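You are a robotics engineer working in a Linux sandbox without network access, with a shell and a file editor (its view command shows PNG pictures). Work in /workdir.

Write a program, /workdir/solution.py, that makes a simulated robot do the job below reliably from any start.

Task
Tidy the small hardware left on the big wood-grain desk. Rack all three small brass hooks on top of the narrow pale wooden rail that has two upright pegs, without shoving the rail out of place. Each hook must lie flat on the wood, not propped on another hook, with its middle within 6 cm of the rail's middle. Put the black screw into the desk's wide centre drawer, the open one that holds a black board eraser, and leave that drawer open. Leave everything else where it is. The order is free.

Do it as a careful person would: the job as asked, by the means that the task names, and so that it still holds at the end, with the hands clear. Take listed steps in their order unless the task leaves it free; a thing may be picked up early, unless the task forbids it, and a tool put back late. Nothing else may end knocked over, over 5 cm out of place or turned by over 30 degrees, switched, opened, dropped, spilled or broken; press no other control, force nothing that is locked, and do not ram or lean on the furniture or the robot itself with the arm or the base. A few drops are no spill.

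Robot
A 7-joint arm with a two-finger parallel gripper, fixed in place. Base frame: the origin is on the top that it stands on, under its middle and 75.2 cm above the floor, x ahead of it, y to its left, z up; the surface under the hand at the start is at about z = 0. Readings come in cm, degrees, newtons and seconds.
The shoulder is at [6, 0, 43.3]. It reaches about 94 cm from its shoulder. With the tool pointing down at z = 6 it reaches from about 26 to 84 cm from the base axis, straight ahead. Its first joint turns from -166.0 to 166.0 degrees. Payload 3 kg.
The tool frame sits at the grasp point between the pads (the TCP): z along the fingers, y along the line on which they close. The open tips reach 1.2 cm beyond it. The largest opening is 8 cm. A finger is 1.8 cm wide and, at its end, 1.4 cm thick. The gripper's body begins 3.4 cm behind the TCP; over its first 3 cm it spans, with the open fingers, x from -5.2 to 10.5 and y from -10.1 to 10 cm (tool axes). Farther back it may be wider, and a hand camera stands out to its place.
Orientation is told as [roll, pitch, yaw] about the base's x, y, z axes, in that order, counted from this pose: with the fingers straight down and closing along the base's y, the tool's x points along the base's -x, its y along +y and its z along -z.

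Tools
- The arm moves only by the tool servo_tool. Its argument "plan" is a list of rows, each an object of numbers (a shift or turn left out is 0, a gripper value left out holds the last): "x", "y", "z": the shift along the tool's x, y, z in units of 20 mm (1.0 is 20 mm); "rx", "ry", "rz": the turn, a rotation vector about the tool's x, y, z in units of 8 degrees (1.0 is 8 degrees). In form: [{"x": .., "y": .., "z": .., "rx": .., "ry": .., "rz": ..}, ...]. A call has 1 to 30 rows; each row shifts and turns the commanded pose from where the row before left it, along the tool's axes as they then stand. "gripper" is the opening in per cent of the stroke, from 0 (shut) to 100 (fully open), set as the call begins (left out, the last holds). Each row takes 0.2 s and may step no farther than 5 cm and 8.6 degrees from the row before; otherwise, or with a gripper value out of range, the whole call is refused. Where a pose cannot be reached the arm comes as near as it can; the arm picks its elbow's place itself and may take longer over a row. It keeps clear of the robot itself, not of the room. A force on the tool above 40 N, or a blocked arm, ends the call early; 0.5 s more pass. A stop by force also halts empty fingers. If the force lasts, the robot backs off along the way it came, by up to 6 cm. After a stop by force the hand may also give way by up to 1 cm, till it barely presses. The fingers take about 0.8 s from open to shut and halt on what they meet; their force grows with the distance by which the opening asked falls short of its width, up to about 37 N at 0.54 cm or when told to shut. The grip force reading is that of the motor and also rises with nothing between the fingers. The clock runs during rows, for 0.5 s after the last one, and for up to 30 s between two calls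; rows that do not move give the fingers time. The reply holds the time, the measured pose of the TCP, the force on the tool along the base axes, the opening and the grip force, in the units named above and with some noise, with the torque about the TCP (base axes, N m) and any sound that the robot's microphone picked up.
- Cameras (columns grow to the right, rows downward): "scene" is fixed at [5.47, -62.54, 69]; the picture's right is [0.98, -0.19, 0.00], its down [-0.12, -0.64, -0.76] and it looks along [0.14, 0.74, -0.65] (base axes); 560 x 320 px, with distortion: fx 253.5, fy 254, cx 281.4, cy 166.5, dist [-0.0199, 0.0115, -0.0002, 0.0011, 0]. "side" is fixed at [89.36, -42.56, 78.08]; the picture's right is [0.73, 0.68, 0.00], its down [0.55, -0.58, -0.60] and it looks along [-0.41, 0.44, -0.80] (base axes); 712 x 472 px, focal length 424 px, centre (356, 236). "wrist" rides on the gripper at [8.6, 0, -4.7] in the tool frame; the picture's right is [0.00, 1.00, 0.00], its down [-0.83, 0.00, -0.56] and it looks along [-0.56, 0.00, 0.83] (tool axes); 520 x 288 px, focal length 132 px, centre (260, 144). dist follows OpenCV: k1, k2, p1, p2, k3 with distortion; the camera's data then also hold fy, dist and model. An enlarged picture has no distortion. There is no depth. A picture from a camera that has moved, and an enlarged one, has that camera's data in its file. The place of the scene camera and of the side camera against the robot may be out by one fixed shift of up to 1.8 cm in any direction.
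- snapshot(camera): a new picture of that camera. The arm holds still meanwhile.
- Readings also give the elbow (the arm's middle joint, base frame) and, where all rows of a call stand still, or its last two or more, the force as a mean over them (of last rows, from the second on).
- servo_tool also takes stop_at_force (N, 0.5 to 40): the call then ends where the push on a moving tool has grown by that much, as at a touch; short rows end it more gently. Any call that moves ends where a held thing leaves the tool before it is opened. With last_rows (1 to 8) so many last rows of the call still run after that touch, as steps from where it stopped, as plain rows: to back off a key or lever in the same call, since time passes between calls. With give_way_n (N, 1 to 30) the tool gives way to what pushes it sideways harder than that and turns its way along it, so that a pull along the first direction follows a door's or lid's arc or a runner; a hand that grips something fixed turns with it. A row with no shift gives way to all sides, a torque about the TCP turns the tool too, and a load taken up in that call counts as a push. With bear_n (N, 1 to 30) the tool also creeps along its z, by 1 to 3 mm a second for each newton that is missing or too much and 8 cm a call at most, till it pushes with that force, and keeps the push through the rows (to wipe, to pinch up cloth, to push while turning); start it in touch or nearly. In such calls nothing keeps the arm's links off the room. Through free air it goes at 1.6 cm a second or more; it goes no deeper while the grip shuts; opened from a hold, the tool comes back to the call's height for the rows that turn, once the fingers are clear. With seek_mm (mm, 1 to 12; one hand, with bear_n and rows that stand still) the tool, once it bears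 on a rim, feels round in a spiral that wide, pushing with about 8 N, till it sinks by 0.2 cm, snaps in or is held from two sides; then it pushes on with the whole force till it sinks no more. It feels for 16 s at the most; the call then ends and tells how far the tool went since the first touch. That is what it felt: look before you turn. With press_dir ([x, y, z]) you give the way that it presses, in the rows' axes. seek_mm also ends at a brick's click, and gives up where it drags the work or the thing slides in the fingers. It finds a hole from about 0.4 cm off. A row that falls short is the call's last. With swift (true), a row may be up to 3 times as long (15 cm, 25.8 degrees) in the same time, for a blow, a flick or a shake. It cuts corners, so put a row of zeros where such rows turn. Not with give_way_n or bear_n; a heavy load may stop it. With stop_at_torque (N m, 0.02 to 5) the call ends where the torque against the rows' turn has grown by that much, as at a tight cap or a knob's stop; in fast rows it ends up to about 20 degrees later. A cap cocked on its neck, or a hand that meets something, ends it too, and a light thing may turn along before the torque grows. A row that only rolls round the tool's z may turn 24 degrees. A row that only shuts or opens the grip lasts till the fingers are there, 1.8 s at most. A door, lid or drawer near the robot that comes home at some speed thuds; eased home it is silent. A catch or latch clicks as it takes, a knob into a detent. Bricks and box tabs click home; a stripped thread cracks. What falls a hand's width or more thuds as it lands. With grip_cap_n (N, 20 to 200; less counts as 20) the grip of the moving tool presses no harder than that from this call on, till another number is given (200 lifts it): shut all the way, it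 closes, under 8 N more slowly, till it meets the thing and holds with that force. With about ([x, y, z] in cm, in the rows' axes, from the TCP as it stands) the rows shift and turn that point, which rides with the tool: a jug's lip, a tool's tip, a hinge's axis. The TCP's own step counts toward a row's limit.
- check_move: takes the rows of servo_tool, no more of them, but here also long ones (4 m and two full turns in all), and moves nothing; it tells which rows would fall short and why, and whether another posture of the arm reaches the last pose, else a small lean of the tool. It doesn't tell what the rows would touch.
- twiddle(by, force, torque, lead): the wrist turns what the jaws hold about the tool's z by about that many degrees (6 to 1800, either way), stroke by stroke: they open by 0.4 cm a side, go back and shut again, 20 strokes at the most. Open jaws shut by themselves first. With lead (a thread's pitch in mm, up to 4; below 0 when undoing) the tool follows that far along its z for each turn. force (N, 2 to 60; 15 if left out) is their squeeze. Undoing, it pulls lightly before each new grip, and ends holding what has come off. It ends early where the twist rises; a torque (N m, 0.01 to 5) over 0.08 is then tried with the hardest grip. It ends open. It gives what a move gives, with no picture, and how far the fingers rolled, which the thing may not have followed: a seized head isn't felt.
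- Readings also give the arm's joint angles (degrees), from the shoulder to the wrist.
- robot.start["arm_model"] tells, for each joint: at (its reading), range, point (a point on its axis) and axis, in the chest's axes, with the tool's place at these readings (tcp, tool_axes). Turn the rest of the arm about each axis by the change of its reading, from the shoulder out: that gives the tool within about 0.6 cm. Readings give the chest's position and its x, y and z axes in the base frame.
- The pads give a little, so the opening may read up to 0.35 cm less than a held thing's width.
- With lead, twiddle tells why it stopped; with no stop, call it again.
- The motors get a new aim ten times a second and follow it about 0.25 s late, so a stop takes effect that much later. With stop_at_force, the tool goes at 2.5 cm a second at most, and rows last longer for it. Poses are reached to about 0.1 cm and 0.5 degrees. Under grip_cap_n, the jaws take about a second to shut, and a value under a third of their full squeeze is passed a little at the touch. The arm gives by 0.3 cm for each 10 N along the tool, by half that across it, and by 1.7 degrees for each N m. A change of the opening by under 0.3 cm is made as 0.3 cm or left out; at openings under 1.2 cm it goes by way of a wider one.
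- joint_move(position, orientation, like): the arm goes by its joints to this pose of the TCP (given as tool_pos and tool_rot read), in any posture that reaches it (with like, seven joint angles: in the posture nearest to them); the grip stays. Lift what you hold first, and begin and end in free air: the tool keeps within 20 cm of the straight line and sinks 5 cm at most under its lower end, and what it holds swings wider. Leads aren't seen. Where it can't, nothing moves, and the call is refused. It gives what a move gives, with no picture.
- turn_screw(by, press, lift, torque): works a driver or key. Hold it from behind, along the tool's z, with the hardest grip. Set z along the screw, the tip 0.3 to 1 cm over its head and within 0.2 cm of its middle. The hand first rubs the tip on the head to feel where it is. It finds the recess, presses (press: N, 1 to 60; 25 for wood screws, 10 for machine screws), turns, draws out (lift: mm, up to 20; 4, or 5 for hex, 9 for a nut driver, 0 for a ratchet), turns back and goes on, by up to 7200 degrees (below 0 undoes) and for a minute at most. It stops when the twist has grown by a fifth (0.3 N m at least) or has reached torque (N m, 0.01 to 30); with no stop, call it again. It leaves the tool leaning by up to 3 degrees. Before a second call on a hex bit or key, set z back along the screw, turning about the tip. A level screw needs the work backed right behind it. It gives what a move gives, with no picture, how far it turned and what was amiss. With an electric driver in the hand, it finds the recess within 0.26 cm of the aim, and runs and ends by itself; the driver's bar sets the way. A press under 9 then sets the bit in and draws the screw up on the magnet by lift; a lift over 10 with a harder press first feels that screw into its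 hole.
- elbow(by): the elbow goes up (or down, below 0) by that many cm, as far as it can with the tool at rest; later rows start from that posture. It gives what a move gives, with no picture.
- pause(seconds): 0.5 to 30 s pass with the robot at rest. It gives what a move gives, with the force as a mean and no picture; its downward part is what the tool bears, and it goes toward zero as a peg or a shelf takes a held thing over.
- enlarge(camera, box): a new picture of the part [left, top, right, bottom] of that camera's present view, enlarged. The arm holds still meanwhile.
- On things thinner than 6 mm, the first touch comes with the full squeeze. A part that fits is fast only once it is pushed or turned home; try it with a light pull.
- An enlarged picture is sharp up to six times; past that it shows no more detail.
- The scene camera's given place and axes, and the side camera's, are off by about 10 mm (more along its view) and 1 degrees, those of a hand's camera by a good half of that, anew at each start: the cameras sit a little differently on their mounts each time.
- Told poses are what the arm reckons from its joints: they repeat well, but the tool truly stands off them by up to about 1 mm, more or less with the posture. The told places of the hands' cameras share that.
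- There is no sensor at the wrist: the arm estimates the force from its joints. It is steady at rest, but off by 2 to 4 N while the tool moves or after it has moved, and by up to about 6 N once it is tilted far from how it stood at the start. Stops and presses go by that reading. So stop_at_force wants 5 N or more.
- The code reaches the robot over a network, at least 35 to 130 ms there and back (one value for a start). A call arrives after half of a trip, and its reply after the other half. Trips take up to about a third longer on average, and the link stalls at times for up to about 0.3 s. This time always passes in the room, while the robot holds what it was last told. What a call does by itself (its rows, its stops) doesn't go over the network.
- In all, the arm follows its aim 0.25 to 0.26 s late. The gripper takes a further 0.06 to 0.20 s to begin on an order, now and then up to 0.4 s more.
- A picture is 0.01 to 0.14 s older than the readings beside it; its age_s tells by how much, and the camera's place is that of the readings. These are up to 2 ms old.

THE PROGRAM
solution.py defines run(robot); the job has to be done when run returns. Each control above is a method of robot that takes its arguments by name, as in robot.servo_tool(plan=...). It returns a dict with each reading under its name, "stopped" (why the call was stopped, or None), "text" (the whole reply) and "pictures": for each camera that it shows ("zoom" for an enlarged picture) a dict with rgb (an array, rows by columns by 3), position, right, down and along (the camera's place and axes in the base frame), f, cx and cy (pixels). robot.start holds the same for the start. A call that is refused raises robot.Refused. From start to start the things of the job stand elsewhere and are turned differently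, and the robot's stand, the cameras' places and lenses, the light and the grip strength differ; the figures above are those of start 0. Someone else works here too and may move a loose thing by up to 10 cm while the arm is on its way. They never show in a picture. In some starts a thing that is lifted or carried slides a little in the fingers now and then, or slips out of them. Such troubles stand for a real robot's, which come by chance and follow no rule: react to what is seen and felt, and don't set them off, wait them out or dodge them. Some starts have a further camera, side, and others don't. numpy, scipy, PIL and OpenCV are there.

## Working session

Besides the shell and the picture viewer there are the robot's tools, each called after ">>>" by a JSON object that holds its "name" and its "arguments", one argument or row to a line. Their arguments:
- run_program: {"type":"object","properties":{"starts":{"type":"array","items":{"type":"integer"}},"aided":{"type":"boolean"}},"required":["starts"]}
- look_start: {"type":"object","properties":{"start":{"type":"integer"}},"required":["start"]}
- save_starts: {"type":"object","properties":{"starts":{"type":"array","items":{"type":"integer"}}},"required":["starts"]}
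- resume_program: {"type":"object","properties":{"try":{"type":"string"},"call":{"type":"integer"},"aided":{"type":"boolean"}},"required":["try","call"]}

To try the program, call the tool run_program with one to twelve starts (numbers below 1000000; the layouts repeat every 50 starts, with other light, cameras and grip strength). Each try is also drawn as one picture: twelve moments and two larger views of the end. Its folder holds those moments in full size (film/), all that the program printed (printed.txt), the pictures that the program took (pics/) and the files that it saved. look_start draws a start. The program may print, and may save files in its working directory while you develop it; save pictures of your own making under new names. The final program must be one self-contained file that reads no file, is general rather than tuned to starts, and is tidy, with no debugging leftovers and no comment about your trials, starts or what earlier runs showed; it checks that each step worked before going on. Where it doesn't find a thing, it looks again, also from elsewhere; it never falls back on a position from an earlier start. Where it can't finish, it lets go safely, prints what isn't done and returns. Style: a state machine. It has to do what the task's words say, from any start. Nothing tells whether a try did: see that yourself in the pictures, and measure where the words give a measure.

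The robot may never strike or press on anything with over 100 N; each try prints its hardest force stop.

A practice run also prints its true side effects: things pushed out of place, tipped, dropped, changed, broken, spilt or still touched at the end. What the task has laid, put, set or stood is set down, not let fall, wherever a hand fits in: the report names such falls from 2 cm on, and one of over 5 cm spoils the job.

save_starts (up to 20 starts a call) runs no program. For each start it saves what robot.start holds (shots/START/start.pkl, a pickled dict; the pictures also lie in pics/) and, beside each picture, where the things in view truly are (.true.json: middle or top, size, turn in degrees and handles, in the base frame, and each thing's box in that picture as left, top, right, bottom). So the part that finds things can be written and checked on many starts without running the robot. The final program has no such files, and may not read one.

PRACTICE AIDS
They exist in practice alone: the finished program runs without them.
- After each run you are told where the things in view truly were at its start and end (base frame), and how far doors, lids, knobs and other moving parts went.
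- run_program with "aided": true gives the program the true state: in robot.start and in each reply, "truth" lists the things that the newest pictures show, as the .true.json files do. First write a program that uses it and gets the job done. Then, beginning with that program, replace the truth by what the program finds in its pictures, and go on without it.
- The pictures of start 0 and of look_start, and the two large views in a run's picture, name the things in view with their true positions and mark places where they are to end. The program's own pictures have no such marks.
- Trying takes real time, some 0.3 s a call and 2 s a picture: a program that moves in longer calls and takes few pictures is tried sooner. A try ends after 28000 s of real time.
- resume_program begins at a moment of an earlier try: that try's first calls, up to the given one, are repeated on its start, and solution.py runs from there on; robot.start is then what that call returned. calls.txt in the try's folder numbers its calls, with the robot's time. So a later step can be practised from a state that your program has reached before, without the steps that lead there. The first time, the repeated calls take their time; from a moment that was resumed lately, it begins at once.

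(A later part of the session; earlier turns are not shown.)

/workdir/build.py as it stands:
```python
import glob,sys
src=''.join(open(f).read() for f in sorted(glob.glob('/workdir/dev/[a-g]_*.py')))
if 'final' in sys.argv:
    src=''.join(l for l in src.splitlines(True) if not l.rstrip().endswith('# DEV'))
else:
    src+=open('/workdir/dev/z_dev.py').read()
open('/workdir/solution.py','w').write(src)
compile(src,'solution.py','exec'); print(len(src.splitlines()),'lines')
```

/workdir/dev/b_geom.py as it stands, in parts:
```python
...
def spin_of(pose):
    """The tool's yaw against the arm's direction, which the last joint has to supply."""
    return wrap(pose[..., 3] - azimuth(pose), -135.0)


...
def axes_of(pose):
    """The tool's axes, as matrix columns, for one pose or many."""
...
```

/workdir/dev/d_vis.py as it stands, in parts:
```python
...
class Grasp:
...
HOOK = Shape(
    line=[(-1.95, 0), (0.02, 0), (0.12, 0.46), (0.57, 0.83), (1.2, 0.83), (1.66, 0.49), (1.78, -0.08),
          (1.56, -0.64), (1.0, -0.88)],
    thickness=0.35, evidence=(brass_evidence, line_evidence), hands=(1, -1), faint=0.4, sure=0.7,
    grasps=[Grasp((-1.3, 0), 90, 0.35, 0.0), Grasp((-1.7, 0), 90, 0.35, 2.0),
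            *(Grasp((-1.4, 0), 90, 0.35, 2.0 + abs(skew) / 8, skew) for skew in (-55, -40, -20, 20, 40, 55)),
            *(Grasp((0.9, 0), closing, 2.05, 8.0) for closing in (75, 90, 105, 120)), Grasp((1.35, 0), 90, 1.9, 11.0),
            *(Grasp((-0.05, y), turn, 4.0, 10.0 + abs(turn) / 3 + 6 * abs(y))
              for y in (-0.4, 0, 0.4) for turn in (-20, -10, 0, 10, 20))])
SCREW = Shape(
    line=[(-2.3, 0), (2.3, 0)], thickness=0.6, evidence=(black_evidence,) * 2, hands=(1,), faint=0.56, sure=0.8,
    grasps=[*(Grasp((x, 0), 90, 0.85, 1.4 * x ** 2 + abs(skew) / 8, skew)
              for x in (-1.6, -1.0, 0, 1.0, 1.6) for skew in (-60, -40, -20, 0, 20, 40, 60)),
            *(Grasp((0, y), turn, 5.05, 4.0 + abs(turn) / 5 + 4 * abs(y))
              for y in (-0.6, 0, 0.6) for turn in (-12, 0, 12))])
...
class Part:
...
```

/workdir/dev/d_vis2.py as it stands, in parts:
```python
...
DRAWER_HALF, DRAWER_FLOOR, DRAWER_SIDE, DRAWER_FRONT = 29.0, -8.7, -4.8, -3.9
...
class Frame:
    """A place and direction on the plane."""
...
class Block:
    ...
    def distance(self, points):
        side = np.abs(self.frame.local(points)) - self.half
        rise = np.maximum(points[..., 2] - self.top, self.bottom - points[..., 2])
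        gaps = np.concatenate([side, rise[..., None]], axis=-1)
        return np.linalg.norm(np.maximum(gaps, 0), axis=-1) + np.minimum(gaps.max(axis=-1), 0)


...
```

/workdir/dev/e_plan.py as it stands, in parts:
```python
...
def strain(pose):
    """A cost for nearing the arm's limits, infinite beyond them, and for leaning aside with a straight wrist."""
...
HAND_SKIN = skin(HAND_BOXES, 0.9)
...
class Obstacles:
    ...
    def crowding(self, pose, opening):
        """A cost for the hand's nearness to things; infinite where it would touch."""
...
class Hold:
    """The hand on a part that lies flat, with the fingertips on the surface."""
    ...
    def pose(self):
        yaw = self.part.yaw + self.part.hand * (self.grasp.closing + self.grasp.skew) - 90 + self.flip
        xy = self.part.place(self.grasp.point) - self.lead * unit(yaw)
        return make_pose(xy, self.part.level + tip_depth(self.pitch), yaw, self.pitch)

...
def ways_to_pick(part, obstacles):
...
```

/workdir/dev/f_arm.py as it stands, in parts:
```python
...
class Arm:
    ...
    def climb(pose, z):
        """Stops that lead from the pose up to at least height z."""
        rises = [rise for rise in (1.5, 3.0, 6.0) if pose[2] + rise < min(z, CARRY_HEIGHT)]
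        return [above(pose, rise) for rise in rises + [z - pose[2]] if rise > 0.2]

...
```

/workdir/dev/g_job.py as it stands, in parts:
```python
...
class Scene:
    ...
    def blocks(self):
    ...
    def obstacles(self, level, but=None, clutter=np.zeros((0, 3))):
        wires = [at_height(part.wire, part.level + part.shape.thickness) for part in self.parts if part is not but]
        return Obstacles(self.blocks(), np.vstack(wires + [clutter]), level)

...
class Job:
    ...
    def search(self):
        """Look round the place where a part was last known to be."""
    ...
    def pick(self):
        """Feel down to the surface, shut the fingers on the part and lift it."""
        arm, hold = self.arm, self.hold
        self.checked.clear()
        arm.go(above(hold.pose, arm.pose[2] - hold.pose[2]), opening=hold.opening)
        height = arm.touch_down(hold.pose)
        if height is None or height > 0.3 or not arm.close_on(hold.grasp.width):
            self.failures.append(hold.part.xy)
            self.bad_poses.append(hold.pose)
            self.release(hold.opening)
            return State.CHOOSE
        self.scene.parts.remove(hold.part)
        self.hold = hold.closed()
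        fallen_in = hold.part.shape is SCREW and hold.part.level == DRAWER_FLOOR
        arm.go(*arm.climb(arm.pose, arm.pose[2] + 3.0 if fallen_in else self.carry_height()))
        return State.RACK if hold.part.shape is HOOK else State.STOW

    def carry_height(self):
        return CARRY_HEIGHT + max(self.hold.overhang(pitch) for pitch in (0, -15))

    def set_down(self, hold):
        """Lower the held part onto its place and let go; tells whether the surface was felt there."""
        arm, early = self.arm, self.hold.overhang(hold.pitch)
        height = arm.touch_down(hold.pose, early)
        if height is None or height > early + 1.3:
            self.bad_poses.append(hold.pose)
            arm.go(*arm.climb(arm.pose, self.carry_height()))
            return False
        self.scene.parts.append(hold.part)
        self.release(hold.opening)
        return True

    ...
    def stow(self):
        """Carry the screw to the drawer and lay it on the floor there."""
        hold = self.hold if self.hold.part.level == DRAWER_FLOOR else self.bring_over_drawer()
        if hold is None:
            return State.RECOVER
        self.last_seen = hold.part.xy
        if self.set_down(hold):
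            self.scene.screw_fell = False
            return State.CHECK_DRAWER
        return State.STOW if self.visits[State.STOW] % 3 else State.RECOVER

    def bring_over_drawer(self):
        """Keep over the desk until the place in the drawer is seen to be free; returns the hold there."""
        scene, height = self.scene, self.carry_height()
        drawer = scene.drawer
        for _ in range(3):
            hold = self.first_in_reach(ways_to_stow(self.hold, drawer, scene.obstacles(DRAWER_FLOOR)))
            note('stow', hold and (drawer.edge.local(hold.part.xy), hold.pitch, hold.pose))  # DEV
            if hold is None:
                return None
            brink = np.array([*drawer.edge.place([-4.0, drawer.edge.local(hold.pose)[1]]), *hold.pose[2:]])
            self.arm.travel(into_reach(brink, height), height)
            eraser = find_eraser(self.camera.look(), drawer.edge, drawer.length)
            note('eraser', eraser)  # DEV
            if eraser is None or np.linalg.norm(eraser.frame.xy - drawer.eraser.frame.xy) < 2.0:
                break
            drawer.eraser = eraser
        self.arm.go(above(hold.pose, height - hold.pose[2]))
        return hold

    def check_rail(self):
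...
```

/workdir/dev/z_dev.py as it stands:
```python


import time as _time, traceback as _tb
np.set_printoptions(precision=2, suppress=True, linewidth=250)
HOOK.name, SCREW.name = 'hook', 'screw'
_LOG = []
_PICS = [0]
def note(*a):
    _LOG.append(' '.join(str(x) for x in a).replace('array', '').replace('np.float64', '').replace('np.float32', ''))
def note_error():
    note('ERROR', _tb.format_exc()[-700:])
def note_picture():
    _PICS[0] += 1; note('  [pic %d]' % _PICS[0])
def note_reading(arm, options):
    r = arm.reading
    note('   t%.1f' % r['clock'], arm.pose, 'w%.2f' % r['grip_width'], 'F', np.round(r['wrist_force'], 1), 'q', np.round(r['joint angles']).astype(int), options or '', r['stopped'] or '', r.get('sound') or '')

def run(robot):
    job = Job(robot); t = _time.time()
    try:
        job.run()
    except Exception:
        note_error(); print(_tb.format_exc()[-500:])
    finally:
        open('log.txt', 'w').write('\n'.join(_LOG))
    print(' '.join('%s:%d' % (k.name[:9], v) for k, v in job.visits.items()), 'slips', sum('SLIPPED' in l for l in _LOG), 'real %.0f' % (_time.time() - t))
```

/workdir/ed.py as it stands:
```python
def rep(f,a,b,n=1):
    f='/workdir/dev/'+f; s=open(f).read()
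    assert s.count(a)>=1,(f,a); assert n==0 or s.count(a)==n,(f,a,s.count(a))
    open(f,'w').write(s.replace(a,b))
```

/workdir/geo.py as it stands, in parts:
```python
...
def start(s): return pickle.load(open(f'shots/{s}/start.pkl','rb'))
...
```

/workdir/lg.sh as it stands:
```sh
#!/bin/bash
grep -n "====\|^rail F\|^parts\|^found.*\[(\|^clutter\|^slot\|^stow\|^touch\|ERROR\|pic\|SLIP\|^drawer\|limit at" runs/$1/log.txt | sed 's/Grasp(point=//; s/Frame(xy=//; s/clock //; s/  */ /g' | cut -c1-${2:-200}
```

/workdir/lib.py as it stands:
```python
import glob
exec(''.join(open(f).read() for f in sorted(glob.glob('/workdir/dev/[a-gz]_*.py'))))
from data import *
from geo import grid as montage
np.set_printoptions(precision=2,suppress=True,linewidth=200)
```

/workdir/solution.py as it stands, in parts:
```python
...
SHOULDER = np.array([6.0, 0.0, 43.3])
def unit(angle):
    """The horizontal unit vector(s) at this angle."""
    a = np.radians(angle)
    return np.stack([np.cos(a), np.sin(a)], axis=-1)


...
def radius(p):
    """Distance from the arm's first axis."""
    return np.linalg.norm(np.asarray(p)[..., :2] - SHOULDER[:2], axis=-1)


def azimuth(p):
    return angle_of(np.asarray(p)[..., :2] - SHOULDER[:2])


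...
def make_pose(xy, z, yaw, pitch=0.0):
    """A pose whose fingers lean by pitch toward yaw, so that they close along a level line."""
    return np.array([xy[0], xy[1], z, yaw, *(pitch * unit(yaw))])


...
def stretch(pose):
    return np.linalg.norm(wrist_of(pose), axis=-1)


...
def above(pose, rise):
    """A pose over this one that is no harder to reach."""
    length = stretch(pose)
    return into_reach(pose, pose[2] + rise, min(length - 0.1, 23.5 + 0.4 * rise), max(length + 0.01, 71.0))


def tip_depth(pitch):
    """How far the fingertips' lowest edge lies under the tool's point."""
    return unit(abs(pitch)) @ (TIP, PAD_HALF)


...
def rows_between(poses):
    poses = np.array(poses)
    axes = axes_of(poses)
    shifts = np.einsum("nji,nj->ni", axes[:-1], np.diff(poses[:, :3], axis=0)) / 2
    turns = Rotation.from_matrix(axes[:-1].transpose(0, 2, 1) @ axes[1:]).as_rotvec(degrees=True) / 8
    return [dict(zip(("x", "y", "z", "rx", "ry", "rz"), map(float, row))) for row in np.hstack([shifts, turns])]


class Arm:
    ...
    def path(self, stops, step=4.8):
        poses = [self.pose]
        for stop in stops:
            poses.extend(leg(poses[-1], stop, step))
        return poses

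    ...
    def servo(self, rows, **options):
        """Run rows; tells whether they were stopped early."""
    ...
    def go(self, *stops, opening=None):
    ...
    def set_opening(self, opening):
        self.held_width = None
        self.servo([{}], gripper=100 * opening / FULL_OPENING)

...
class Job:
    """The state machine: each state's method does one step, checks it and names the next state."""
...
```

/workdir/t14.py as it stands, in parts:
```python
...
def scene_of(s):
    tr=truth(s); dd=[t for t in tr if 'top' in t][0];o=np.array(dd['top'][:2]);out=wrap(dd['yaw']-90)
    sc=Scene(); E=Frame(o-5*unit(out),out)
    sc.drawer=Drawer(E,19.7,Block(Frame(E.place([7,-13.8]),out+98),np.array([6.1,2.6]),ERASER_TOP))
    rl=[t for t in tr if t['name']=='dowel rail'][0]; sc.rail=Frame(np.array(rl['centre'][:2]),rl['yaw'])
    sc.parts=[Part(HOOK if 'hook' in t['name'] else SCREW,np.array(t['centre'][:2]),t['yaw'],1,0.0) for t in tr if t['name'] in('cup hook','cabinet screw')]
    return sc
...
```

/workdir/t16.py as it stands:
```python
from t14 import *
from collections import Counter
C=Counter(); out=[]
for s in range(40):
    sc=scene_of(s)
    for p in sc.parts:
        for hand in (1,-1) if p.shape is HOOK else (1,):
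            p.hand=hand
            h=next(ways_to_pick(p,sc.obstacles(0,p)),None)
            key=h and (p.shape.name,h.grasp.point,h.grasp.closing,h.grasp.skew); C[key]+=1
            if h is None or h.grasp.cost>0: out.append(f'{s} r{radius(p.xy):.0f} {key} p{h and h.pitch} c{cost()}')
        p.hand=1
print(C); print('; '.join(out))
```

View /workdir/view/a.png

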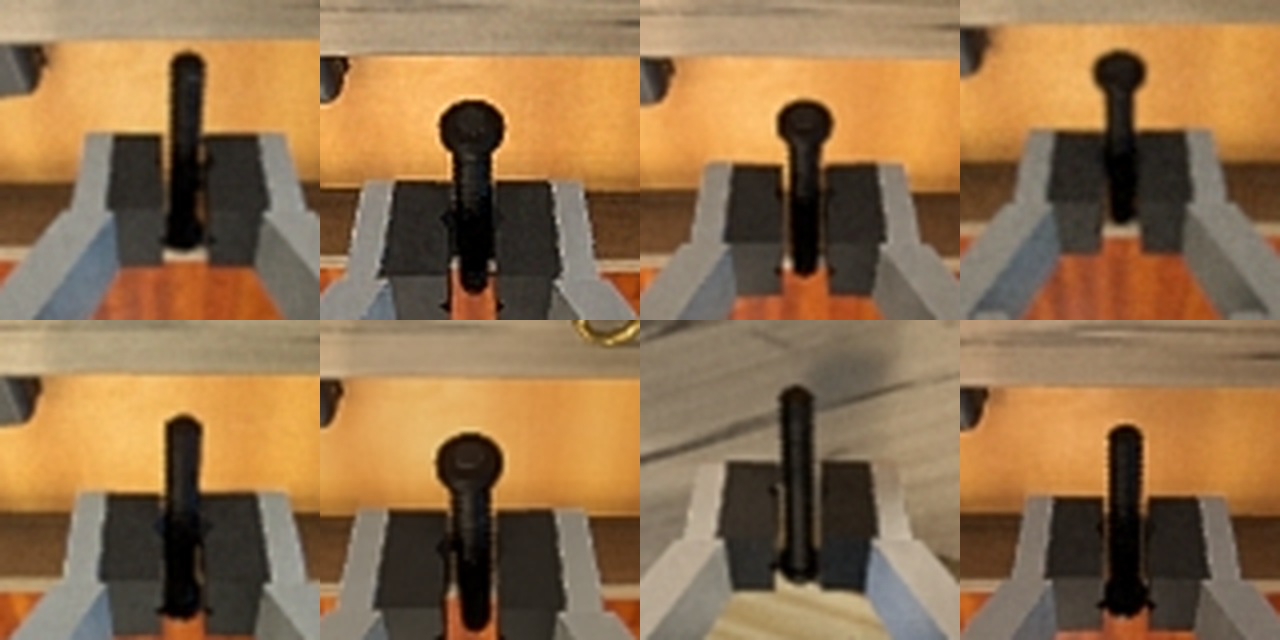

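```bash
cd /workdir; cat > wtrace2.py <<'E'
import re,glob
for f in sorted(glob.glob('runs/01[2-4]*/log.txt'))+sorted(glob.glob('runs/00[6-9]*/log.txt')):
    L=open(f).read().split('\n')
    i=next((k for k,l in enumerate(L) if l.startswith('==== STOW')),None)
    if i is None: continue
    j=next((k for k in range(i+1,len(L)) if L[k].startswith('====')),len(L))
    ws=[re.search(r'\] w([\d.]+)',l)[1] for l in L[i-6:j] if l.startswith('   t') and "'gripper': (" not in l and "'gripper': 100" not in l]
    ws=[w for w in ws if float(w)<1.1 or float(w)>4.5 and float(w)<5.2]
    t=[l for l in L[i:j] if l.startswith('touch')]
    pt=[l for l in L[:i] if l.startswith('touch')][-1]
    row=[re.search(r'row \d+',l)[0] for l in L[i:j] if 'left the tool' in l]
    st=[l for l in L[i:j] if l.startswith('stow')]
    fd=[l for l in L[j:j+8] if l.startswith('found -8.7')]
    h=[l for l in L[:i] if l.startswith('clutter')][-1]
    print(f.split('/')[1],ws[0],ws[-1],'pick',pt.split(']')[0].split()[-1],'put',t and t[0].split(']')[0].split()[-1],row, re.search(r'\), (\d+), (-?\d+), ',h).groups() if re.search(r'\), (\d+), (-?\d+), ',h) else '')
E
python wtrace2.py
```

```text
012_start10 0.76 0.67 pick -0.01 put 0.79 [] ('0', '15')
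012_start11 0.77 0.77 pick 0.01 put 0.01 [] ('0', '0')
012_start13 0.83 0.83 pick 0. put 0. [] ('180', '0')
012_start14 0.77 0.67 pick -0.03 put 0.11 [] ('180', '0')
012_start16 0.81 0.81 pick 0. put -0.01 [] ('0', '0')
012_start2 0.70 0.73 pick 0.01 put 0.85 [] ('180', '15')
012_start5 0.78 0.78 pick -0.04 put -0.06 [] ('0', '0')
012_start6 0.82 0.82 pick -0.01 put -0.01 [] ('0', '0')
012_start7 0.79 0.79 pick 0. put 0.01 [] ('0', '0')
012_start9 0.82 0.66 pick -0.02 put 0.18 [] ('0', '0')
013_start18 0.78 0.78 pick 0. put 0.01 [] ('0', '0')
013_start20 0.78 0.70 pick 0. put 0.12 [] ('0', '0')
013_start21 0.80 0.80 pick 0.07 put 0.05 [] ('180', '0')
013_start24 0.88 0.88 pick 0.01 put -0.01 [] ('180', '-10')
013_start25 0.78 0.78 pick 0. put -0. [] ('0', '0')
013_start26 0.81 0.81 pick 0.04 put 0.02 [] ('0', '0')
013_start27 0.77 0.77 pick -0.01 put -0. [] ('180', '-30')
013_start29 0.78 0.78 pick -0.02 put 0.47 [] ('0', '10')
013_start31 0.78 0.68 pick -0.04 put 0.05 [] ('0', '0')
013_start34 0.82 0.82 pick -0.04 put -0.01 [] ('0', '0')
013_start37 0.80 0.80 pick -0.04 put -0.06 [] ('0', '0')
013_start39 0.78 0.78 pick -0.01 put [] [] ('0', '15')
014_start35 0.82 0.82 pick -0.01 put -0.01 [] ('180', '0')
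014_start36 0.81 0.81 pick 0.02 put 0.03 [] ('180', '0')
014_start56 0.81 0.81 pick 0.01 put 0.02 [] ('0', '0')
014_start58 0.76 0.76 pick -0.01 put 0.01 [] ('180', '0')
014_start64 0.82 0.00 pick -0.01 put [] ['row 7'] ('180', '0')
014_start68 0.78 0.00 pick 0.01 put [] ['row 3'] ('0', '0')
014_start71 0.76 0.68 pick 0.01 put 0.15 [] ('180', '0')
014_start75 0.77 0.00 pick 0.01 put [] ['row 8'] ('0', '0')
014_start80 0.80 0.80 pick 0.02 put 0.08 [] ('180', '0')
014_start83 0.84 0.84 pick -0.01 put -0.01 [] ('0', '-35')
014_start84 0.77 0.77 pick -0.01 put -0.02 [] ('0', '0')
014_start89 0.86 0.86 pick 0.02 put -0. [] ('0', '5')
006_start0 0.78 0.69 pick 0. put 0.45 [] ('0', '0')
006_start1 0.81 0.00 pick 0.02 put [] ['row 7', 'row 7'] ('0', '0')
006_start17 0.88 0.75 pick -0.02 put 0.3 [] ('180', '10')
006_start30 0.77 0.77 pick -0.02 put 0.01 [] ('0', '0')
007_start12 0.78 0.78 pick 0.02 put 0.03 [] ('0', '0')
007_start22 0.78 0.67 pick -0.04 put 0.12 [] ('180', '0')
007_start3 0.78 0.78 pick -0.04 put -0.04 [] ('180', '0')
007_start32 0.79 0.79 pick -0.05 put -0.02 [] ('0', '0')
007_start33 0.82 0.82 pick -0.05 put -0.05 [] ('0', '-35')
007_start38 0.78 0.78 pick 0.03 put 0.31 [] ('0', '0')
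007_start4 0.81 0.00 pick -0.01 put [] ['row 3', 'row 3'] ('0', '0')
007_start8 0.81 0.70 pick 0.01 put 0.55 [] ('180', '0')
009_start10 0.76 0.64 pick -0.02 put 0.27 [] ('0', '15')
009_start15 0.81 0.81 pick -0.02 put -0.05 [] ('180', '0')
009_start19 0.80 0.80 pick 0.03 put 0.05 [] ('180', '0')
009_start23 4.91 4.91 pick -0.02 put 0.15 [] ('0', '-30')
009_start28 0.78 0.78 pick 0.01 put 0.11 [] ('0', '0')
009_start33 0.84 0.82 pick -0.04 put -0.04 [] ('0', '-35')
009_start38 0.78 0.69 pick 0.07 put 0.57 [] ('0', '0')
009_start4 0.79 0.70 pick 0. put 0.18 [] ('0', '0')
```

```bash
cd /workdir; cp solution.py keep_014.py; python build.py; cat >> solution.py <<'E'

def run(robot):
    robot.start['pictures']=robot.snapshot(camera='wrist')['pictures']
    arm=Arm(robot); az=azimuth(np.array([59.38,66.8]))
    def P(r,z,pitch): return make_pose(SHOULDER[:2]+r*unit(az),z,az+180,pitch)
    arm.set_opening(0.0)
    for pitch in (-35,-40,-44):
        for r in (84.3,84.6,84.9,85.2,85.6):
            p=P(r,tip_depth(pitch),pitch)
            poses=arm.path([above(p,3),p]); t=robot.check_move(plan=rows_between(poses))['text']
            print(pitch,r,'%.2f'%stretch(p),t[:170])
    for r in (83.5,84.0,84.4,84.8,85.3):
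        p=P(r,2.6,-40); arm.go(p); arm.servo([{}]*3)
        print(r,'%.2f'%stretch(p),'got r %.2f'%radius(arm.pose),arm.pose,'%.2f'%stretch(arm.pose),arm.reading['joint angles'],arm.reading['wrist_force'])
    arm.go(P(82,9,-40))
E
```

```text
1632 lines
```

>>> {"name": "resume_program", "arguments": {
  "try": "014_start58",
  "call": 116
}}

```text
start 58: the program ran to its end; ended at 223 s after 28 calls; force stops 0; side effects: none; picture: runs/015_start58/film.png
truly, at the start (base frame, cm): cup hook middle [59.4, 66.7, 0.2], turned -158.0 degrees; dowel rail middle [60.3, 32.0, 1.5], turned 123.0 degrees; cup hook middle [50.5, 46.7, 0.2], turned -52.0 degrees; cup hook middle [32.6, 46.7, 0.2], turned 30.0 degrees; cabinet screw middle [46.1, 16.0, 0.5], turned -132.0 degrees; center drawer top [21.2, 49.5, -8.7], turned -135.0 degrees; right rail dowel middle [55.9, 38.7, 3.6], slid to 0.0 (shut 0.0, open 1.2); left rail dowel middle [64.7, 25.3, 3.6], slid to 0.0 (shut 0.0, open 1.2); center drawer middle [22.9, 47.8, -8.2], slid to 24.0 (shut 0.0, open 30.0)
truly, at the end (base frame, cm): cup hook middle [59.4, 66.7, 0.2], turned -158.0 degrees; dowel rail middle [60.3, 32.0, 1.5], turned 123.0 degrees; cup hook middle [62.3, 29.2, 3.2], turned 33.0 degrees; cup hook middle [60.4, 32.1, 3.2], turned 33.0 degrees; cabinet screw middle [16.0, 55.3, -8.2], turned -45.0 degrees; center drawer top [21.2, 49.5, -8.7], turned -135.0 degrees; AAA battery middle [66.3, 56.4, 0.5], turned -135.0 degrees; right rail dowel middle [55.9, 38.7, 3.6], slid to 0.0 (shut 0.0, open 1.2); left top drawer middle [73.7, 72.6, -10.3], slid to 7.8 (shut 0.0, open 38.0); board eraser middle [29.7, 60.8, -7.2], turned -127.0 degrees; left rail dowel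 middle [64.7, 25.3, 3.6], slid to 0.0 (shut 0.0, open 1.2); left middle drawer middle [67.3, 79.1, -28.2], slid to 17.0 (shut 0.0, open 38.0); center drawer middle [22.9, 47.8, -8.2], slid to 24.0 (shut 0.0, open 30.0)
truly, parts that move: right rail dowel slides from 0 (shut) to 12 (open) mm: 0 at the start, 0 to 0 on the way, 0 at the end; left rail dowel slides from 0 (shut) to 12 (open) mm: 0 at the start, 0 to 0 on the way, 0 at the end; center drawer slides from 0 (shut) to 300 (open) mm: 240 at the start, 240 to 240 on the way, 240 at the end; left top drawer slides from 0 (shut) to 380 (open) mm: 78 at the start, 78 to 78 on the way, 78 at the end; left middle drawer slides from 0 (shut) to 380 (open) mm: 170 at the start, 170 to 170 on the way, 170 at the end
-35 84.3 71.73 every row is in reach
-35 84.6 72.00 every row is in reach
-35 84.9 72.27 would fall short: row 2 (row 2: joint 2 at its end (1 is at the shoulder); short by 0.6 cm and 0.0 degrees; no clear posture reaches the last pose from here)
-35 85.2 72.54 would fall short: row 2 (row 2: joint 2 at its end (1 is at the shoulder); short by 1.1 cm and 0.0 degrees; no clear posture reaches the last pose from here)
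-35 85.6 72.91 would fall short: row 2 (row 2: joint 2 at its end (1 is at the shoulder); short by 2.1 cm and 0.0 degrees; no clear posture reaches the last pose from here)
-40 84.3 71.59 every row is in reach
-40 84.6 71.86 every row is in reach
-40 84.9 72.13 would fall short: row 2 (row 2: joint 2 at its end (1 is at the shoulder); short by 0.3 cm and 0.0 degrees; no clear posture reaches the last pose from here)
-40 85.2 72.40 would fall short: row 2 (row 2: joint 2 at its end (1 is at the shoulder); short by 0.9 cm and 0.0 degrees; no clear posture reaches the last pose from here)
-40 85.6 72.76 would fall short: row 2 (row 2: joint 2 at its end (1 is at the shoulder); short by 1.8 cm and 0.0 degrees; no clear posture reaches the last pose from here)
-44 84.3 71.64 every row is in reach
-44 84.6 71.91 every row is in reach
-44 84.9 72.18 would fall short: row 2 (row 2: joint 2 at its end (1 is at the shoulder); short by 0.6 cm and 0.0 degrees; no clear posture reaches the last pose from here)
-44 85.2 72.44 would fall short: row 2 (row 2: joint 2 at its end (1 is at the shoulder); short by 1.1 cm and 0.0 degrees; no clear posture reaches the last pose from here)
-44 85.6 72.80 would fall short: row 2 (row 2: joint 2 at its end (1 is at the shoulder); short by 1.8 cm and 0.0 degrees; no clear posture reaches the last pose from here)
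83.5 70.40 got r 83.48 [  58.19   65.16    2.67 -128.54   25.17   31.47] 70.36 [49.7, 87.9, 1.5, 50.7, -7.8, 1.1, -174.5] [-1.6, 0.2, 0.3]
84.0 70.85 got r 84.01 [  58.39   65.67    2.55 -128.5    24.78   31.15] 70.88 [49.7, 90.2, 2.1, 46.3, -7.8, 3.9, -174.9] [-2.1, 0.2, 1.9]
84.4 71.21 got r 84.38 [  58.72   65.88    2.57 -128.5    24.78   31.15] 71.21 [49.5, 91.8, 2.6, 42.9, -7.8, 5.5, -175.5] [-0.7, 0.3, 3.3]
84.8 71.58 got r 84.81 [  58.92   66.28    2.59 -129.15   25.12   31.38] 71.59 [49.7, 94.5, 2.9, 37.9, -7.5, 7.5, -175.3] [-1.3, 0.1, 0.8]
85.3 72.03 got r 85.20 [  59.21   66.54    2.66 -128.47   25.08   31.29] 71.91 [49.8, 98.6, 3.5, 30.3, -7.3, 11.2, -176.9] [-1.0, 0.9, 1.0]
```

```bash
cd /workdir; cat > t17.py <<'E'
from t14 import *
sc=scene_of(30)
print([(p.shape.name,p.xy,p.yaw) for p in sc.parts])
part=Part(HOOK,np.array([91.12,-11.58]),166,1,0.0)
for g in HOOK.grasps:
    for flip in (0,180):
        for pitch in (-35,-40,-45):
            h=Hold(part,g,flip,pitch,2.9); s=stretch(h.pose)
            if s<72.3: print(g,flip,pitch,'%.2f'%s,'%.2f'%radius(h.pose),strain(h.pose),sc.obstacles(0,None).crowding(h.pose,4))
E
python t17.py; grep -n "found 0.0" runs/006_start30/log.txt | tail -3; grep "^drawer" runs/014_start80/log.txt; grep -n "DESK_DEPTH\|DESK_HALF\|PEG_TOP\|DRAWER_FRONT" dev/d_vis2.py | head
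```

```text
[('hook', array([ 90.9, -11.6]), 166.0), ('hook', array([63.8,  4.4]), -58.0), ('hook', array([49.9,  0.7]), -78.0), ('screw', array([ 48.7, -18.2]), 41.0)]
Grasp(point=(0.9, 0), closing=75, width=2.05, cost=8.0, skew=0.0) 0 -45 72.25 85.01 inf inf
Grasp(point=(0.9, 0), closing=90, width=2.05, cost=8.0, skew=0.0) 0 -40 72.23 85.01 inf 2.598476466352572
Grasp(point=(0.9, 0), closing=90, width=2.05, cost=8.0, skew=0.0) 0 -45 72.28 85.01 inf inf
Grasp(point=(0.9, 0), closing=105, width=2.05, cost=8.0, skew=0.0) 0 -40 72.23 85.01 inf 2.598476466352576
Grasp(point=(0.9, 0), closing=105, width=2.05, cost=8.0, skew=0.0) 0 -45 72.27 85.01 inf inf
Grasp(point=(0.9, 0), closing=120, width=2.05, cost=8.0, skew=0.0) 0 -45 72.29 85.01 inf inf
Grasp(point=(1.35, 0), closing=90, width=1.9, cost=11.0, skew=0.0) 0 -35 71.98 84.56 inf 0.9440379420023772
Grasp(point=(1.35, 0), closing=90, width=1.9, cost=11.0, skew=0.0) 0 -40 71.83 84.56 5.898998067357363 2.598476466352572
Grasp(point=(1.35, 0), closing=90, width=1.9, cost=11.0, skew=0.0) 0 -45 71.89 84.56 6.563795913134223 inf
drawer Drawer(edge=Frame(xy=([50.25, 18.83]), yaw=(90.41485313072305)), length=(20.249999999999996), eraser=Block(frame=Frame(xy=([64.14, 25.82]), yaw=8.180030822753906), half=([6.15, 2.67]), top=-5.7, bottom=-99.0))
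drawer Drawer(edge=Frame(xy=([50.74, 20.23]), yaw=(90.16537053370178)), length=(19.750000000000004), eraser=Block(frame=Frame(xy=([63.77, 26.97]), yaw=8.295473098754883), half=([6.03, 2.59]), top=-5.7, bottom=-99.0))
7:PEG_SPACING, PEG_RADIUS, PEG_TOP = 8.0, 0.42, 5.3
8:DESK_DEPTH, DESK_HALF = 75.0, 83.0
9:DRAWER_HALF, DRAWER_FLOOR, DRAWER_SIDE, DRAWER_FRONT = 29.0, -8.7, -4.8, -3.9
51:    return (x < -margin) & (x > 2.0 - DESK_DEPTH) & (np.abs(y) < DESK_HALF - 2.0)
122:    colour, seen = view.from_above(grid, DRAWER_FRONT, slant=68.0)
```

```bash
cd /workdir; grep "^rail" runs/014_start80/log.txt | head -4; grep "^rail" runs/006_start30/log.txt | tail -1; cat >> t17.py <<'E'
print(sc.rail)
sc.rail=Frame(np.array([71.98,-9.08]),140.0); sc.parts=[]
for yaw in (165.6,166,166.4):
  for xy in ([91.12,-11.58],[90.9,-11.6]):
    part=Part(HOOK,np.array(xy),yaw,1,0.0)
    h=next(ways_to_pick(part,sc.obstacles(0,None)),None); print(xy,yaw,h and (h.grasp,h.pitch,h.flip,spin_of(h.pose)))
part=Part(HOOK,np.array([91.12,-11.58]),166,1,0.0)
h=Hold(part,HOOK.grasps[12],0,-40,2.9); print(h.grasp)
axes=axes_of(h.pose); body=h.pose[:3]+HAND_SKIN@axes.T
for b in sc.blocks(): 
    d=b.distance(body); print('%.2f'%d.min(), HAND_SKIN[d.argmin()], body[d.argmin()], b.top)
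E
python t17.py | tail -22
```

```text
rail score 0.88
rail score 0.76
rail Frame(xy=([72.  , -9.12]), yaw=(139.992997123845))
rail Frame(xy=([72.01, -9.12]), yaw=(139.99969032730064))
rail Frame(xy=([ 67.25, -11.64]), yaw=(139.0715298556076))
Grasp(point=(0.9, 0), closing=120, width=2.05, cost=8.0, skew=0.0) 0 -45 72.29 85.01 inf inf
Grasp(point=(1.35, 0), closing=90, width=1.9, cost=11.0, skew=0.0) 0 -35 71.98 84.56 inf 0.9440379420023772
Grasp(point=(1.35, 0), closing=90, width=1.9, cost=11.0, skew=0.0) 0 -40 71.83 84.56 5.898998067357363 2.598476466352572
Grasp(point=(1.35, 0), closing=90, width=1.9, cost=11.0, skew=0.0) 0 -45 71.89 84.56 6.563795913134223 inf
Frame(xy=array([ 67.2, -11.6]), yaw=-41.0)
[91.12, -11.58] 165.6 None
[90.9, -11.6] 165.6 None
[91.12, -11.58] 166 None
[90.9, -11.6] 166 None
[91.12, -11.58] 166.4 None
[90.9, -11.6] 166.4 None
Grasp(point=(1.35, 0), closing=90, width=1.9, cost=11.0, skew=0.0)
57.76 [ -5.   5. -20.] [ 72.41 -12.07  13.64] 10.3
29.49 [ -5.   -10.   -11.98] [81.04  1.24  7.5 ] -5.7
0.73 [-5.3 -2.  -3.4] [84.23 -7.8   0.73] 0.0
24.34 [ -5.  -10.  -10.2] [82.15  0.96  6.14] -8.7
40.03 [ -5.  -10.  -10.2] [82.15  0.96  6.14] -3.9
21.28 [ -3.2 -10.3  -3.4] [87.8  -0.14  2.08] -4.8
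60.63 [ -5. -10. -20.] [76.04  2.49 13.64] -4.8
-0.05 [-3.2   5.82 -4.25] [ 83.37 -15.65   2.73] 3.0
0.90 [ -5.    5.  -10.2] [ 78.52 -13.59   6.14] 5.3
11.33 [ -5.    -1.18 -18.22] [75.02 -6.35 12.28] 5.3
```

```bash
cd /workdir; ./lg.sh 014_start83 | sed -n 16,140p | grep -v "pic\|CHOOSE" | cut -c1-200
```

```text
61:drawer Drawer(edge=([77.63, -7.25]), yaw=(315.36004667713445)), length=(19.75), eraser=Block(frame=Frame(xy=([ 72.96, -21.53]), yaw=53.49007797241211), half=([5.93, 2.55]), top=-5.7, bottom=-99.0))
67:rail ([32.62, 41.27]), yaw=(74.8362878065904))
69:parts [('screw', ([85.81, 27.73]), 171, 0.0, 1.0), ('hook', ([44.27, 35.2 ]), 52, 0.0, 0.88), ('hook', ([65.48, 45.64]), 70, 0.0, 0.86), ('hook', ([37.62, -4.27]), 160, 0.0, 0.85), ('screw', ([32.9
71:==== LOCATE 50
78:found 0.0 [('screw', ([85.78, 27.67]), 171, 1, 1.0)]
81:clutter 0 hold ((1.0, 0), closing=90, width=0.85, cost=1.4, skew=0), 0, -35, (2.4000000000000004), ([ 84.79, 27.82, 1.54, 171.23, 34.59, -5.33]))
82:==== PICK 67
89:touch True [ 0.08 0.07 -0.01] early 0.00
94:==== STOW 81
97:stow (([ 9.5, -3. ]), -20, ([ 81.8 , -15.59, -7.22, 495.36, 14.23, -14.05]))
108:touch True [ 0.04 0.06 -0.01] early 0.86
113:==== CHECK_DRAWER 106
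118:found -8.7 [('screw', ([ 82.47, -15.97]), 315, 1, 1.0)]
120:==== CHECK_RAIL 108
127:rail ([32.52, 41.08]), yaw=(74.8359912179746))
131:==== LOCATE 114
136:found 0.0 [('hook', ([44.24, 35.06]), 412, 1, 0.99)]
139:clutter 0 hold ((-1.3, 0), closing=90, width=0.35, cost=0.0, skew=0.0), 0, 0, (2.1500000000000004), ([ 43.45, 34.03, 1.25, 412.44, 0. , 0. ]))
140:==== PICK 118
147:touch True [ 0.03 -0. -0.01] early 0.00
152:==== RACK 132
158:rail ([32.7 , 41.62]), yaw=(74.6640449462408))
162:slot (([3.53, 0. ]), (90.0), 0, ([ 34.89, 44.68, 4.25, 164.66, -0. , 0. ]))
169:touch True [-0.01 0.02 0. ] early 0.00
174:==== CHECK_RAIL 152
180:rail ([32.63, 41.53]), yaw=(74.81892777264196))
181:found 3.0 [('hook', ([33.58, 45.11]), 165, 1, 0.93)]
184:==== LOCATE 153
191:found 0.0 [('hook', ([65.44, 45.53]), 430, 1, 0.98)]
194:clutter 0 hold ((-1.3, 0), closing=90, width=0.35, cost=0.0, skew=0.0), 0, 0, (2.1500000000000004), ([ 65. , 44.31, 1.25, 430.15, 0. , 0. ]))
195:==== PICK 159
202:touch True [ 0.05 0.01 -0.03] early 0.00
207:==== RACK 173
223:rail ([31.08, 35.79]), yaw=(74.8571999899709))
224:found 3.0 [('hook', ([33.57, 45.11]), 165, 1, 0.69)]
227:slot (([1.77, 0. ]), (90.0), 0, ([ 32.79, 37.15, 4.25, 164.86, -0. , 0. ]))
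234:touch True [ 0.07 0.02 -0.03] early 0.00
239:==== CHECK_RAIL 196
245:rail ([31. , 35.61]), yaw=(74.85343303579063))
246:found 3.0 [('hook', ([31.47, 37.44]), 165, 1, 0.97), ('hook', ([33.5 , 44.96]), 164, 1, 0.61)]
249:==== LOCATE 197
254:found 3.0 [('hook', ([33.63, 44.97]), 166, 1, 0.95)]
257:clutter 0 hold ((-1.7, 0), closing=90, width=0.35, cost=2.0, skew=0.0), 0, 0, (2.1500000000000004), ([ 35.28, 44.55, 4.25, 165.86, -0. , 0. ]))
258:==== PICK 200
265:touch True [ 0. 0.02 -0.01] early 0.00
270:==== RACK 214
276:rail ([31.04, 35.57]), yaw=(74.86803031858886))
277:found 3.0 [('hook', ([31.51, 37.35]), 165, 1, 0.98)]
280:slot (([-1.18, -0. ]), (90.0), 0, ([ 32.37, 33.99, 4.25, 164.87, -0. , 0. ]))
287:touch True [ 0.06 0.05 -0.01] early 0.00
292:==== CHECK_RAIL 236
300:rail ([31.03, 35.6 ]), yaw=(74.86850152427361))
301:found 3.0 [('hook', ([30.72, 34.55]), 165, 1, 1.0), ('hook', ([31.54, 37.42]), 165, 1, 0.97)]
304:==== LOCATE 243
311:found 0.0 [('hook', ([37.58, -4.4 ]), 159, 1, 0.92)]
314:clutter 0 hold ((-1.3, 0), closing=90, width=0.35, cost=0.0, skew=0.0), 180, 0, (2.1500000000000004), ([ 38.8 , -4.87, 1.25, 339.03, 0. , -0. ]))
315:==== PICK 248
322:touch True [ 0.03 -0.01 0. ] early 0.00
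327:==== RACK 262
333:rail ([31.03, 35.63]), yaw=(74.86812992118745))
334:found 3.0 [('hook', ([30.71, 34.56]), 165, 1, 1.0), ('hook', ([31.52, 37.43]), 166, 1, 0.98)]
337:slot (([-4.12, 0. ]), (90.0), 0, ([ 31.21, 31.31, 4.25, 344.87, 0. , -0. ]))
344:touch True [ 0.04 -0.04 -0.01] early 0.00
349:==== CHECK_RAIL 277
355:rail ([31.03, 35.58]), yaw=(74.87339575506785))
356:found 3.0 [('hook', ([30.71, 34.54]), 165, 1, 1.0), ('hook', ([31.53, 37.4 ]), 165, 1, 0.99), ('hook', ([30.01, 31.65]), 165, 1, 0.98)]
359:==== CHECK_DRAWER 278
366:found -8.7 [('screw', ([ 82.47, -15.97]), 315, 1, 1.0)]
```

```bash
cd /workdir; python - <<'E'
from ed import rep
rep('d_vis.py','''            *(Grasp((0.9, 0), closing, 2.05, 8.0) for closing in (75, 90, 105, 120)), Grasp((1.35, 0), 90, 1.9, 11.0),
''','''            *(Grasp(tuple((0.9, 0) + off * unit(closing - 90)), closing, 2.05 - 0.3 * off, 8.0 + 7 * off)
              for closing in range(70, 131, 10) for off in (0, 0.3, 0.55)),
''')
rep('g_job.py','''        fallen_in = hold.part.shape is SCREW and hold.part.level == DRAWER_FLOOR
        arm.go(*arm.climb(arm.pose, arm.pose[2] + 3.0 if fallen_in else self.carry_height()))
''','''        arm.go(*arm.climb(arm.pose, self.carry_height()))
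''')
rep('g_job.py','''        hold = self.hold if self.hold.part.level == DRAWER_FLOOR else self.bring_over_drawer()
''','''        hold = self.bring_over_drawer()
''')
rep('g_job.py','''        """Keep over the desk until the place in the drawer is seen to be free; returns the hold there."""''',
'''        """Keep over the desk till the place is seen to be free, then go low over it; returns the hold there."""''')
rep('g_job.py','''        self.arm.go(above(hold.pose, height - hold.pose[2]))
        return hold
''','''        self.arm.go(above(hold.pose, height - 4.0 - hold.pose[2]), above(hold.pose, 6.0), above(hold.pose, 3.8))
        return hold
''')
E
python build.py; python t17.py | tail -18 | head -8; python t16.py; python - <<'E'
exec(open('/workdir/t14.py').read().split("if __name__")[0])
sc=scene_of(8)
for xy in ([59.38,66.8],[59.5,66.95],[59.3,66.7]):
    part=Part(HOOK,np.array(xy),202,1,0.0); sc.parts=[]
    print(xy,[(np.round(h.grasp.point,2),h.grasp.closing,h.pitch,round(float(stretch(h.pose)),2)) for h in itertools.islice(ways_to_pick(part,sc.obstacles(0,None)),0,6,2)])
E
```

```text
1632 lines
Frame(xy=array([ 67.2, -11.6]), yaw=-41.0)
[91.12, -11.58] 165.6 (Grasp(point=(np.float64(1.4416442641567144), np.float64(0.09550649771681169)), closing=100, width=1.8849999999999998, cost=11.850000000000001, skew=0.0), -35, 0, np.float64(183.29819411536027))
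[90.9, -11.6] 165.6 (Grasp(point=(np.float64(1.1954423259036624), np.float64(0.0520944533000791)), closing=100, width=1.9599999999999997, cost=10.1, skew=0.0), -35, 0, np.float64(183.32186413013505))
[91.12, -11.58] 166 (Grasp(point=(np.float64(1.4416442641567144), np.float64(0.09550649771681169)), closing=100, width=1.8849999999999998, cost=11.850000000000001, skew=0.0), -35, 0, np.float64(183.70502893862124))
[90.9, -11.6] 166 (Grasp(point=(np.float64(1.1954423259036624), np.float64(0.0520944533000791)), closing=100, width=1.9599999999999997, cost=10.1, skew=0.0), -35, 0, np.float64(183.72751505644965))
[91.12, -11.58] 166.4 (Grasp(point=(np.float64(1.4416442641567144), np.float64(0.09550649771681169)), closing=100, width=1.8849999999999998, cost=11.850000000000001, skew=0.0), -35, 0, np.float64(184.11186592087552))
[90.9, -11.6] 166.4 (Grasp(point=(np.float64(1.1954423259036624), np.float64(0.0520944533000791)), closing=100, width=1.9599999999999997, cost=10.1, skew=0.0), -35, 0, np.float64(184.13316866161483))
Grasp(point=(np.float64(1.1954423259036624), np.float64(-0.0520944533000791)), closing=80, width=1.9599999999999997, cost=10.1, skew=0.0)
Counter({('hook', (-1.3, 0), 90, 0.0): 228, ('screw', (0, 0), 90, 0): 34, ('screw', (-1.0, 0), 90, 0): 3, ('hook', (np.float64(0.9), np.float64(0.0)), 130, 0.0): 2, ('hook', (-1.4, 0), 90, -40): 1, ('hook', (-1.4, 0), 90, 40): 1, ('screw', (0, 0), 90, 20): 1, ('hook', (np.float64(1.1598076211353316), np.float64(0.14999999999999997)), 120, 0.0): 1, ('hook', (np.float64(1.1819077862357725), np.float64(-0.10260604299770061)), 70, 0.0): 1, ('hook', (np.float64(0.9), np.float64(0.0)), 70, 0.0): 1, ('screw', (0, 0), 0, 0.0): 1, ('screw', (0, 0), 90, -20): 1, ('hook', (np.float64(1.1954423259036624), np.float64(0.0520944533000791)),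 100, 0.0): 1, ('hook', (np.float64(1.1954423259036624), np.float64(-0.0520944533000791)), 80, 0.0): 1, ('hook', (-1.4, 0), 90, -20): 1})
6 r44 ('hook', (-1.4, 0), 90, -40) p0 c7.2; 6 r44 ('hook', (-1.4, 0), 90, 40) p0 c7.2; 6 r70 ('screw', (0, 0), 90, 20) p0 c2.6; 8 r85 ('hook', (np.float64(1.1598076211353316), np.float64(0.14999999999999997)), 120, 0.0) p-35 c19.7; 8 r85 ('hook', (np.float64(1.1819077862357725), np.float64(-0.10260604299770061)), 70, 0.0) p-35 c20.2; 21 r64 ('hook', (np.float64(0.9), np.float64(0.0)), 130, 0.0) p5 c10.1; 21 r64 ('hook', (np.float64(0.9), np.float64(0.0)), 70, 0.0) p0 c10.6; 23 r83 ('screw', (0, 0), 0, 0.0) p-30 c9.3; 24 r23 ('screw', (-1.0, 0), 90, 0) p-10 c2.8; 27 r21 ('screw', (0, 0), 90, -20) p0 c3.9; 30 r86 ('hook', (np.float64(1.1954423259036624), np.float64(0.0520944533000791)), 100, 0.0) p-35 c20.7; 30 r86 ('hook', (np.float64(1.1954423259036624), np.float64(-0.0520944533000791)), 80, 0.0) p-35 c20.7; 33 r85 ('screw', (-1.0, 0), 90, 0) p-35 c11.1; 37 r83 ('hook', (np.float64(0.9), np.float64(0.0)), 130, 0.0) p-30 c14.7; 37 r83 ('hook', (-1.4, 0), 90, -20) p-30 c16.5; 39 r29 ('screw', (-1.0, 0), 90, 0) p5 c2.9
[59.38, 66.8] [(array([1.16, 0.15]), 120, -35, 71.84), (array([1.38, 0.27]), 120, -35, 71.61), (array([1.16, 0.15]), 120, -35, 71.84)]
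[59.5, 66.95] [(array([1.38, 0.27]), 120, -35, 71.79), (array([1.16, 0.15]), 120, -40, 71.87), (array([1.38, 0.27]), 120, -35, 71.79)]
[59.3, 66.7] [(array([1.16, 0.15]), 120, -35, 71.72), (array([0.9, 0. ]), 120, -40, 71.85), (array([1.38, 0.27]), 120, -30, 71.86)]
```

```bash
cd /workdir; python build.py; cat >> solution.py <<'E'

_set_down = Job.set_down
def set_down(self, hold):
    if hold.part.shape is SCREW and not hasattr(self, 'dropped'):
        self.dropped = True
        self.arm.go(above(hold.pose, 8.6)); self.arm.set_opening(2.0)
        raise Slipped
    return _set_down(self, hold)
Job.set_down = set_down
E
```

```text
1632 lines
```

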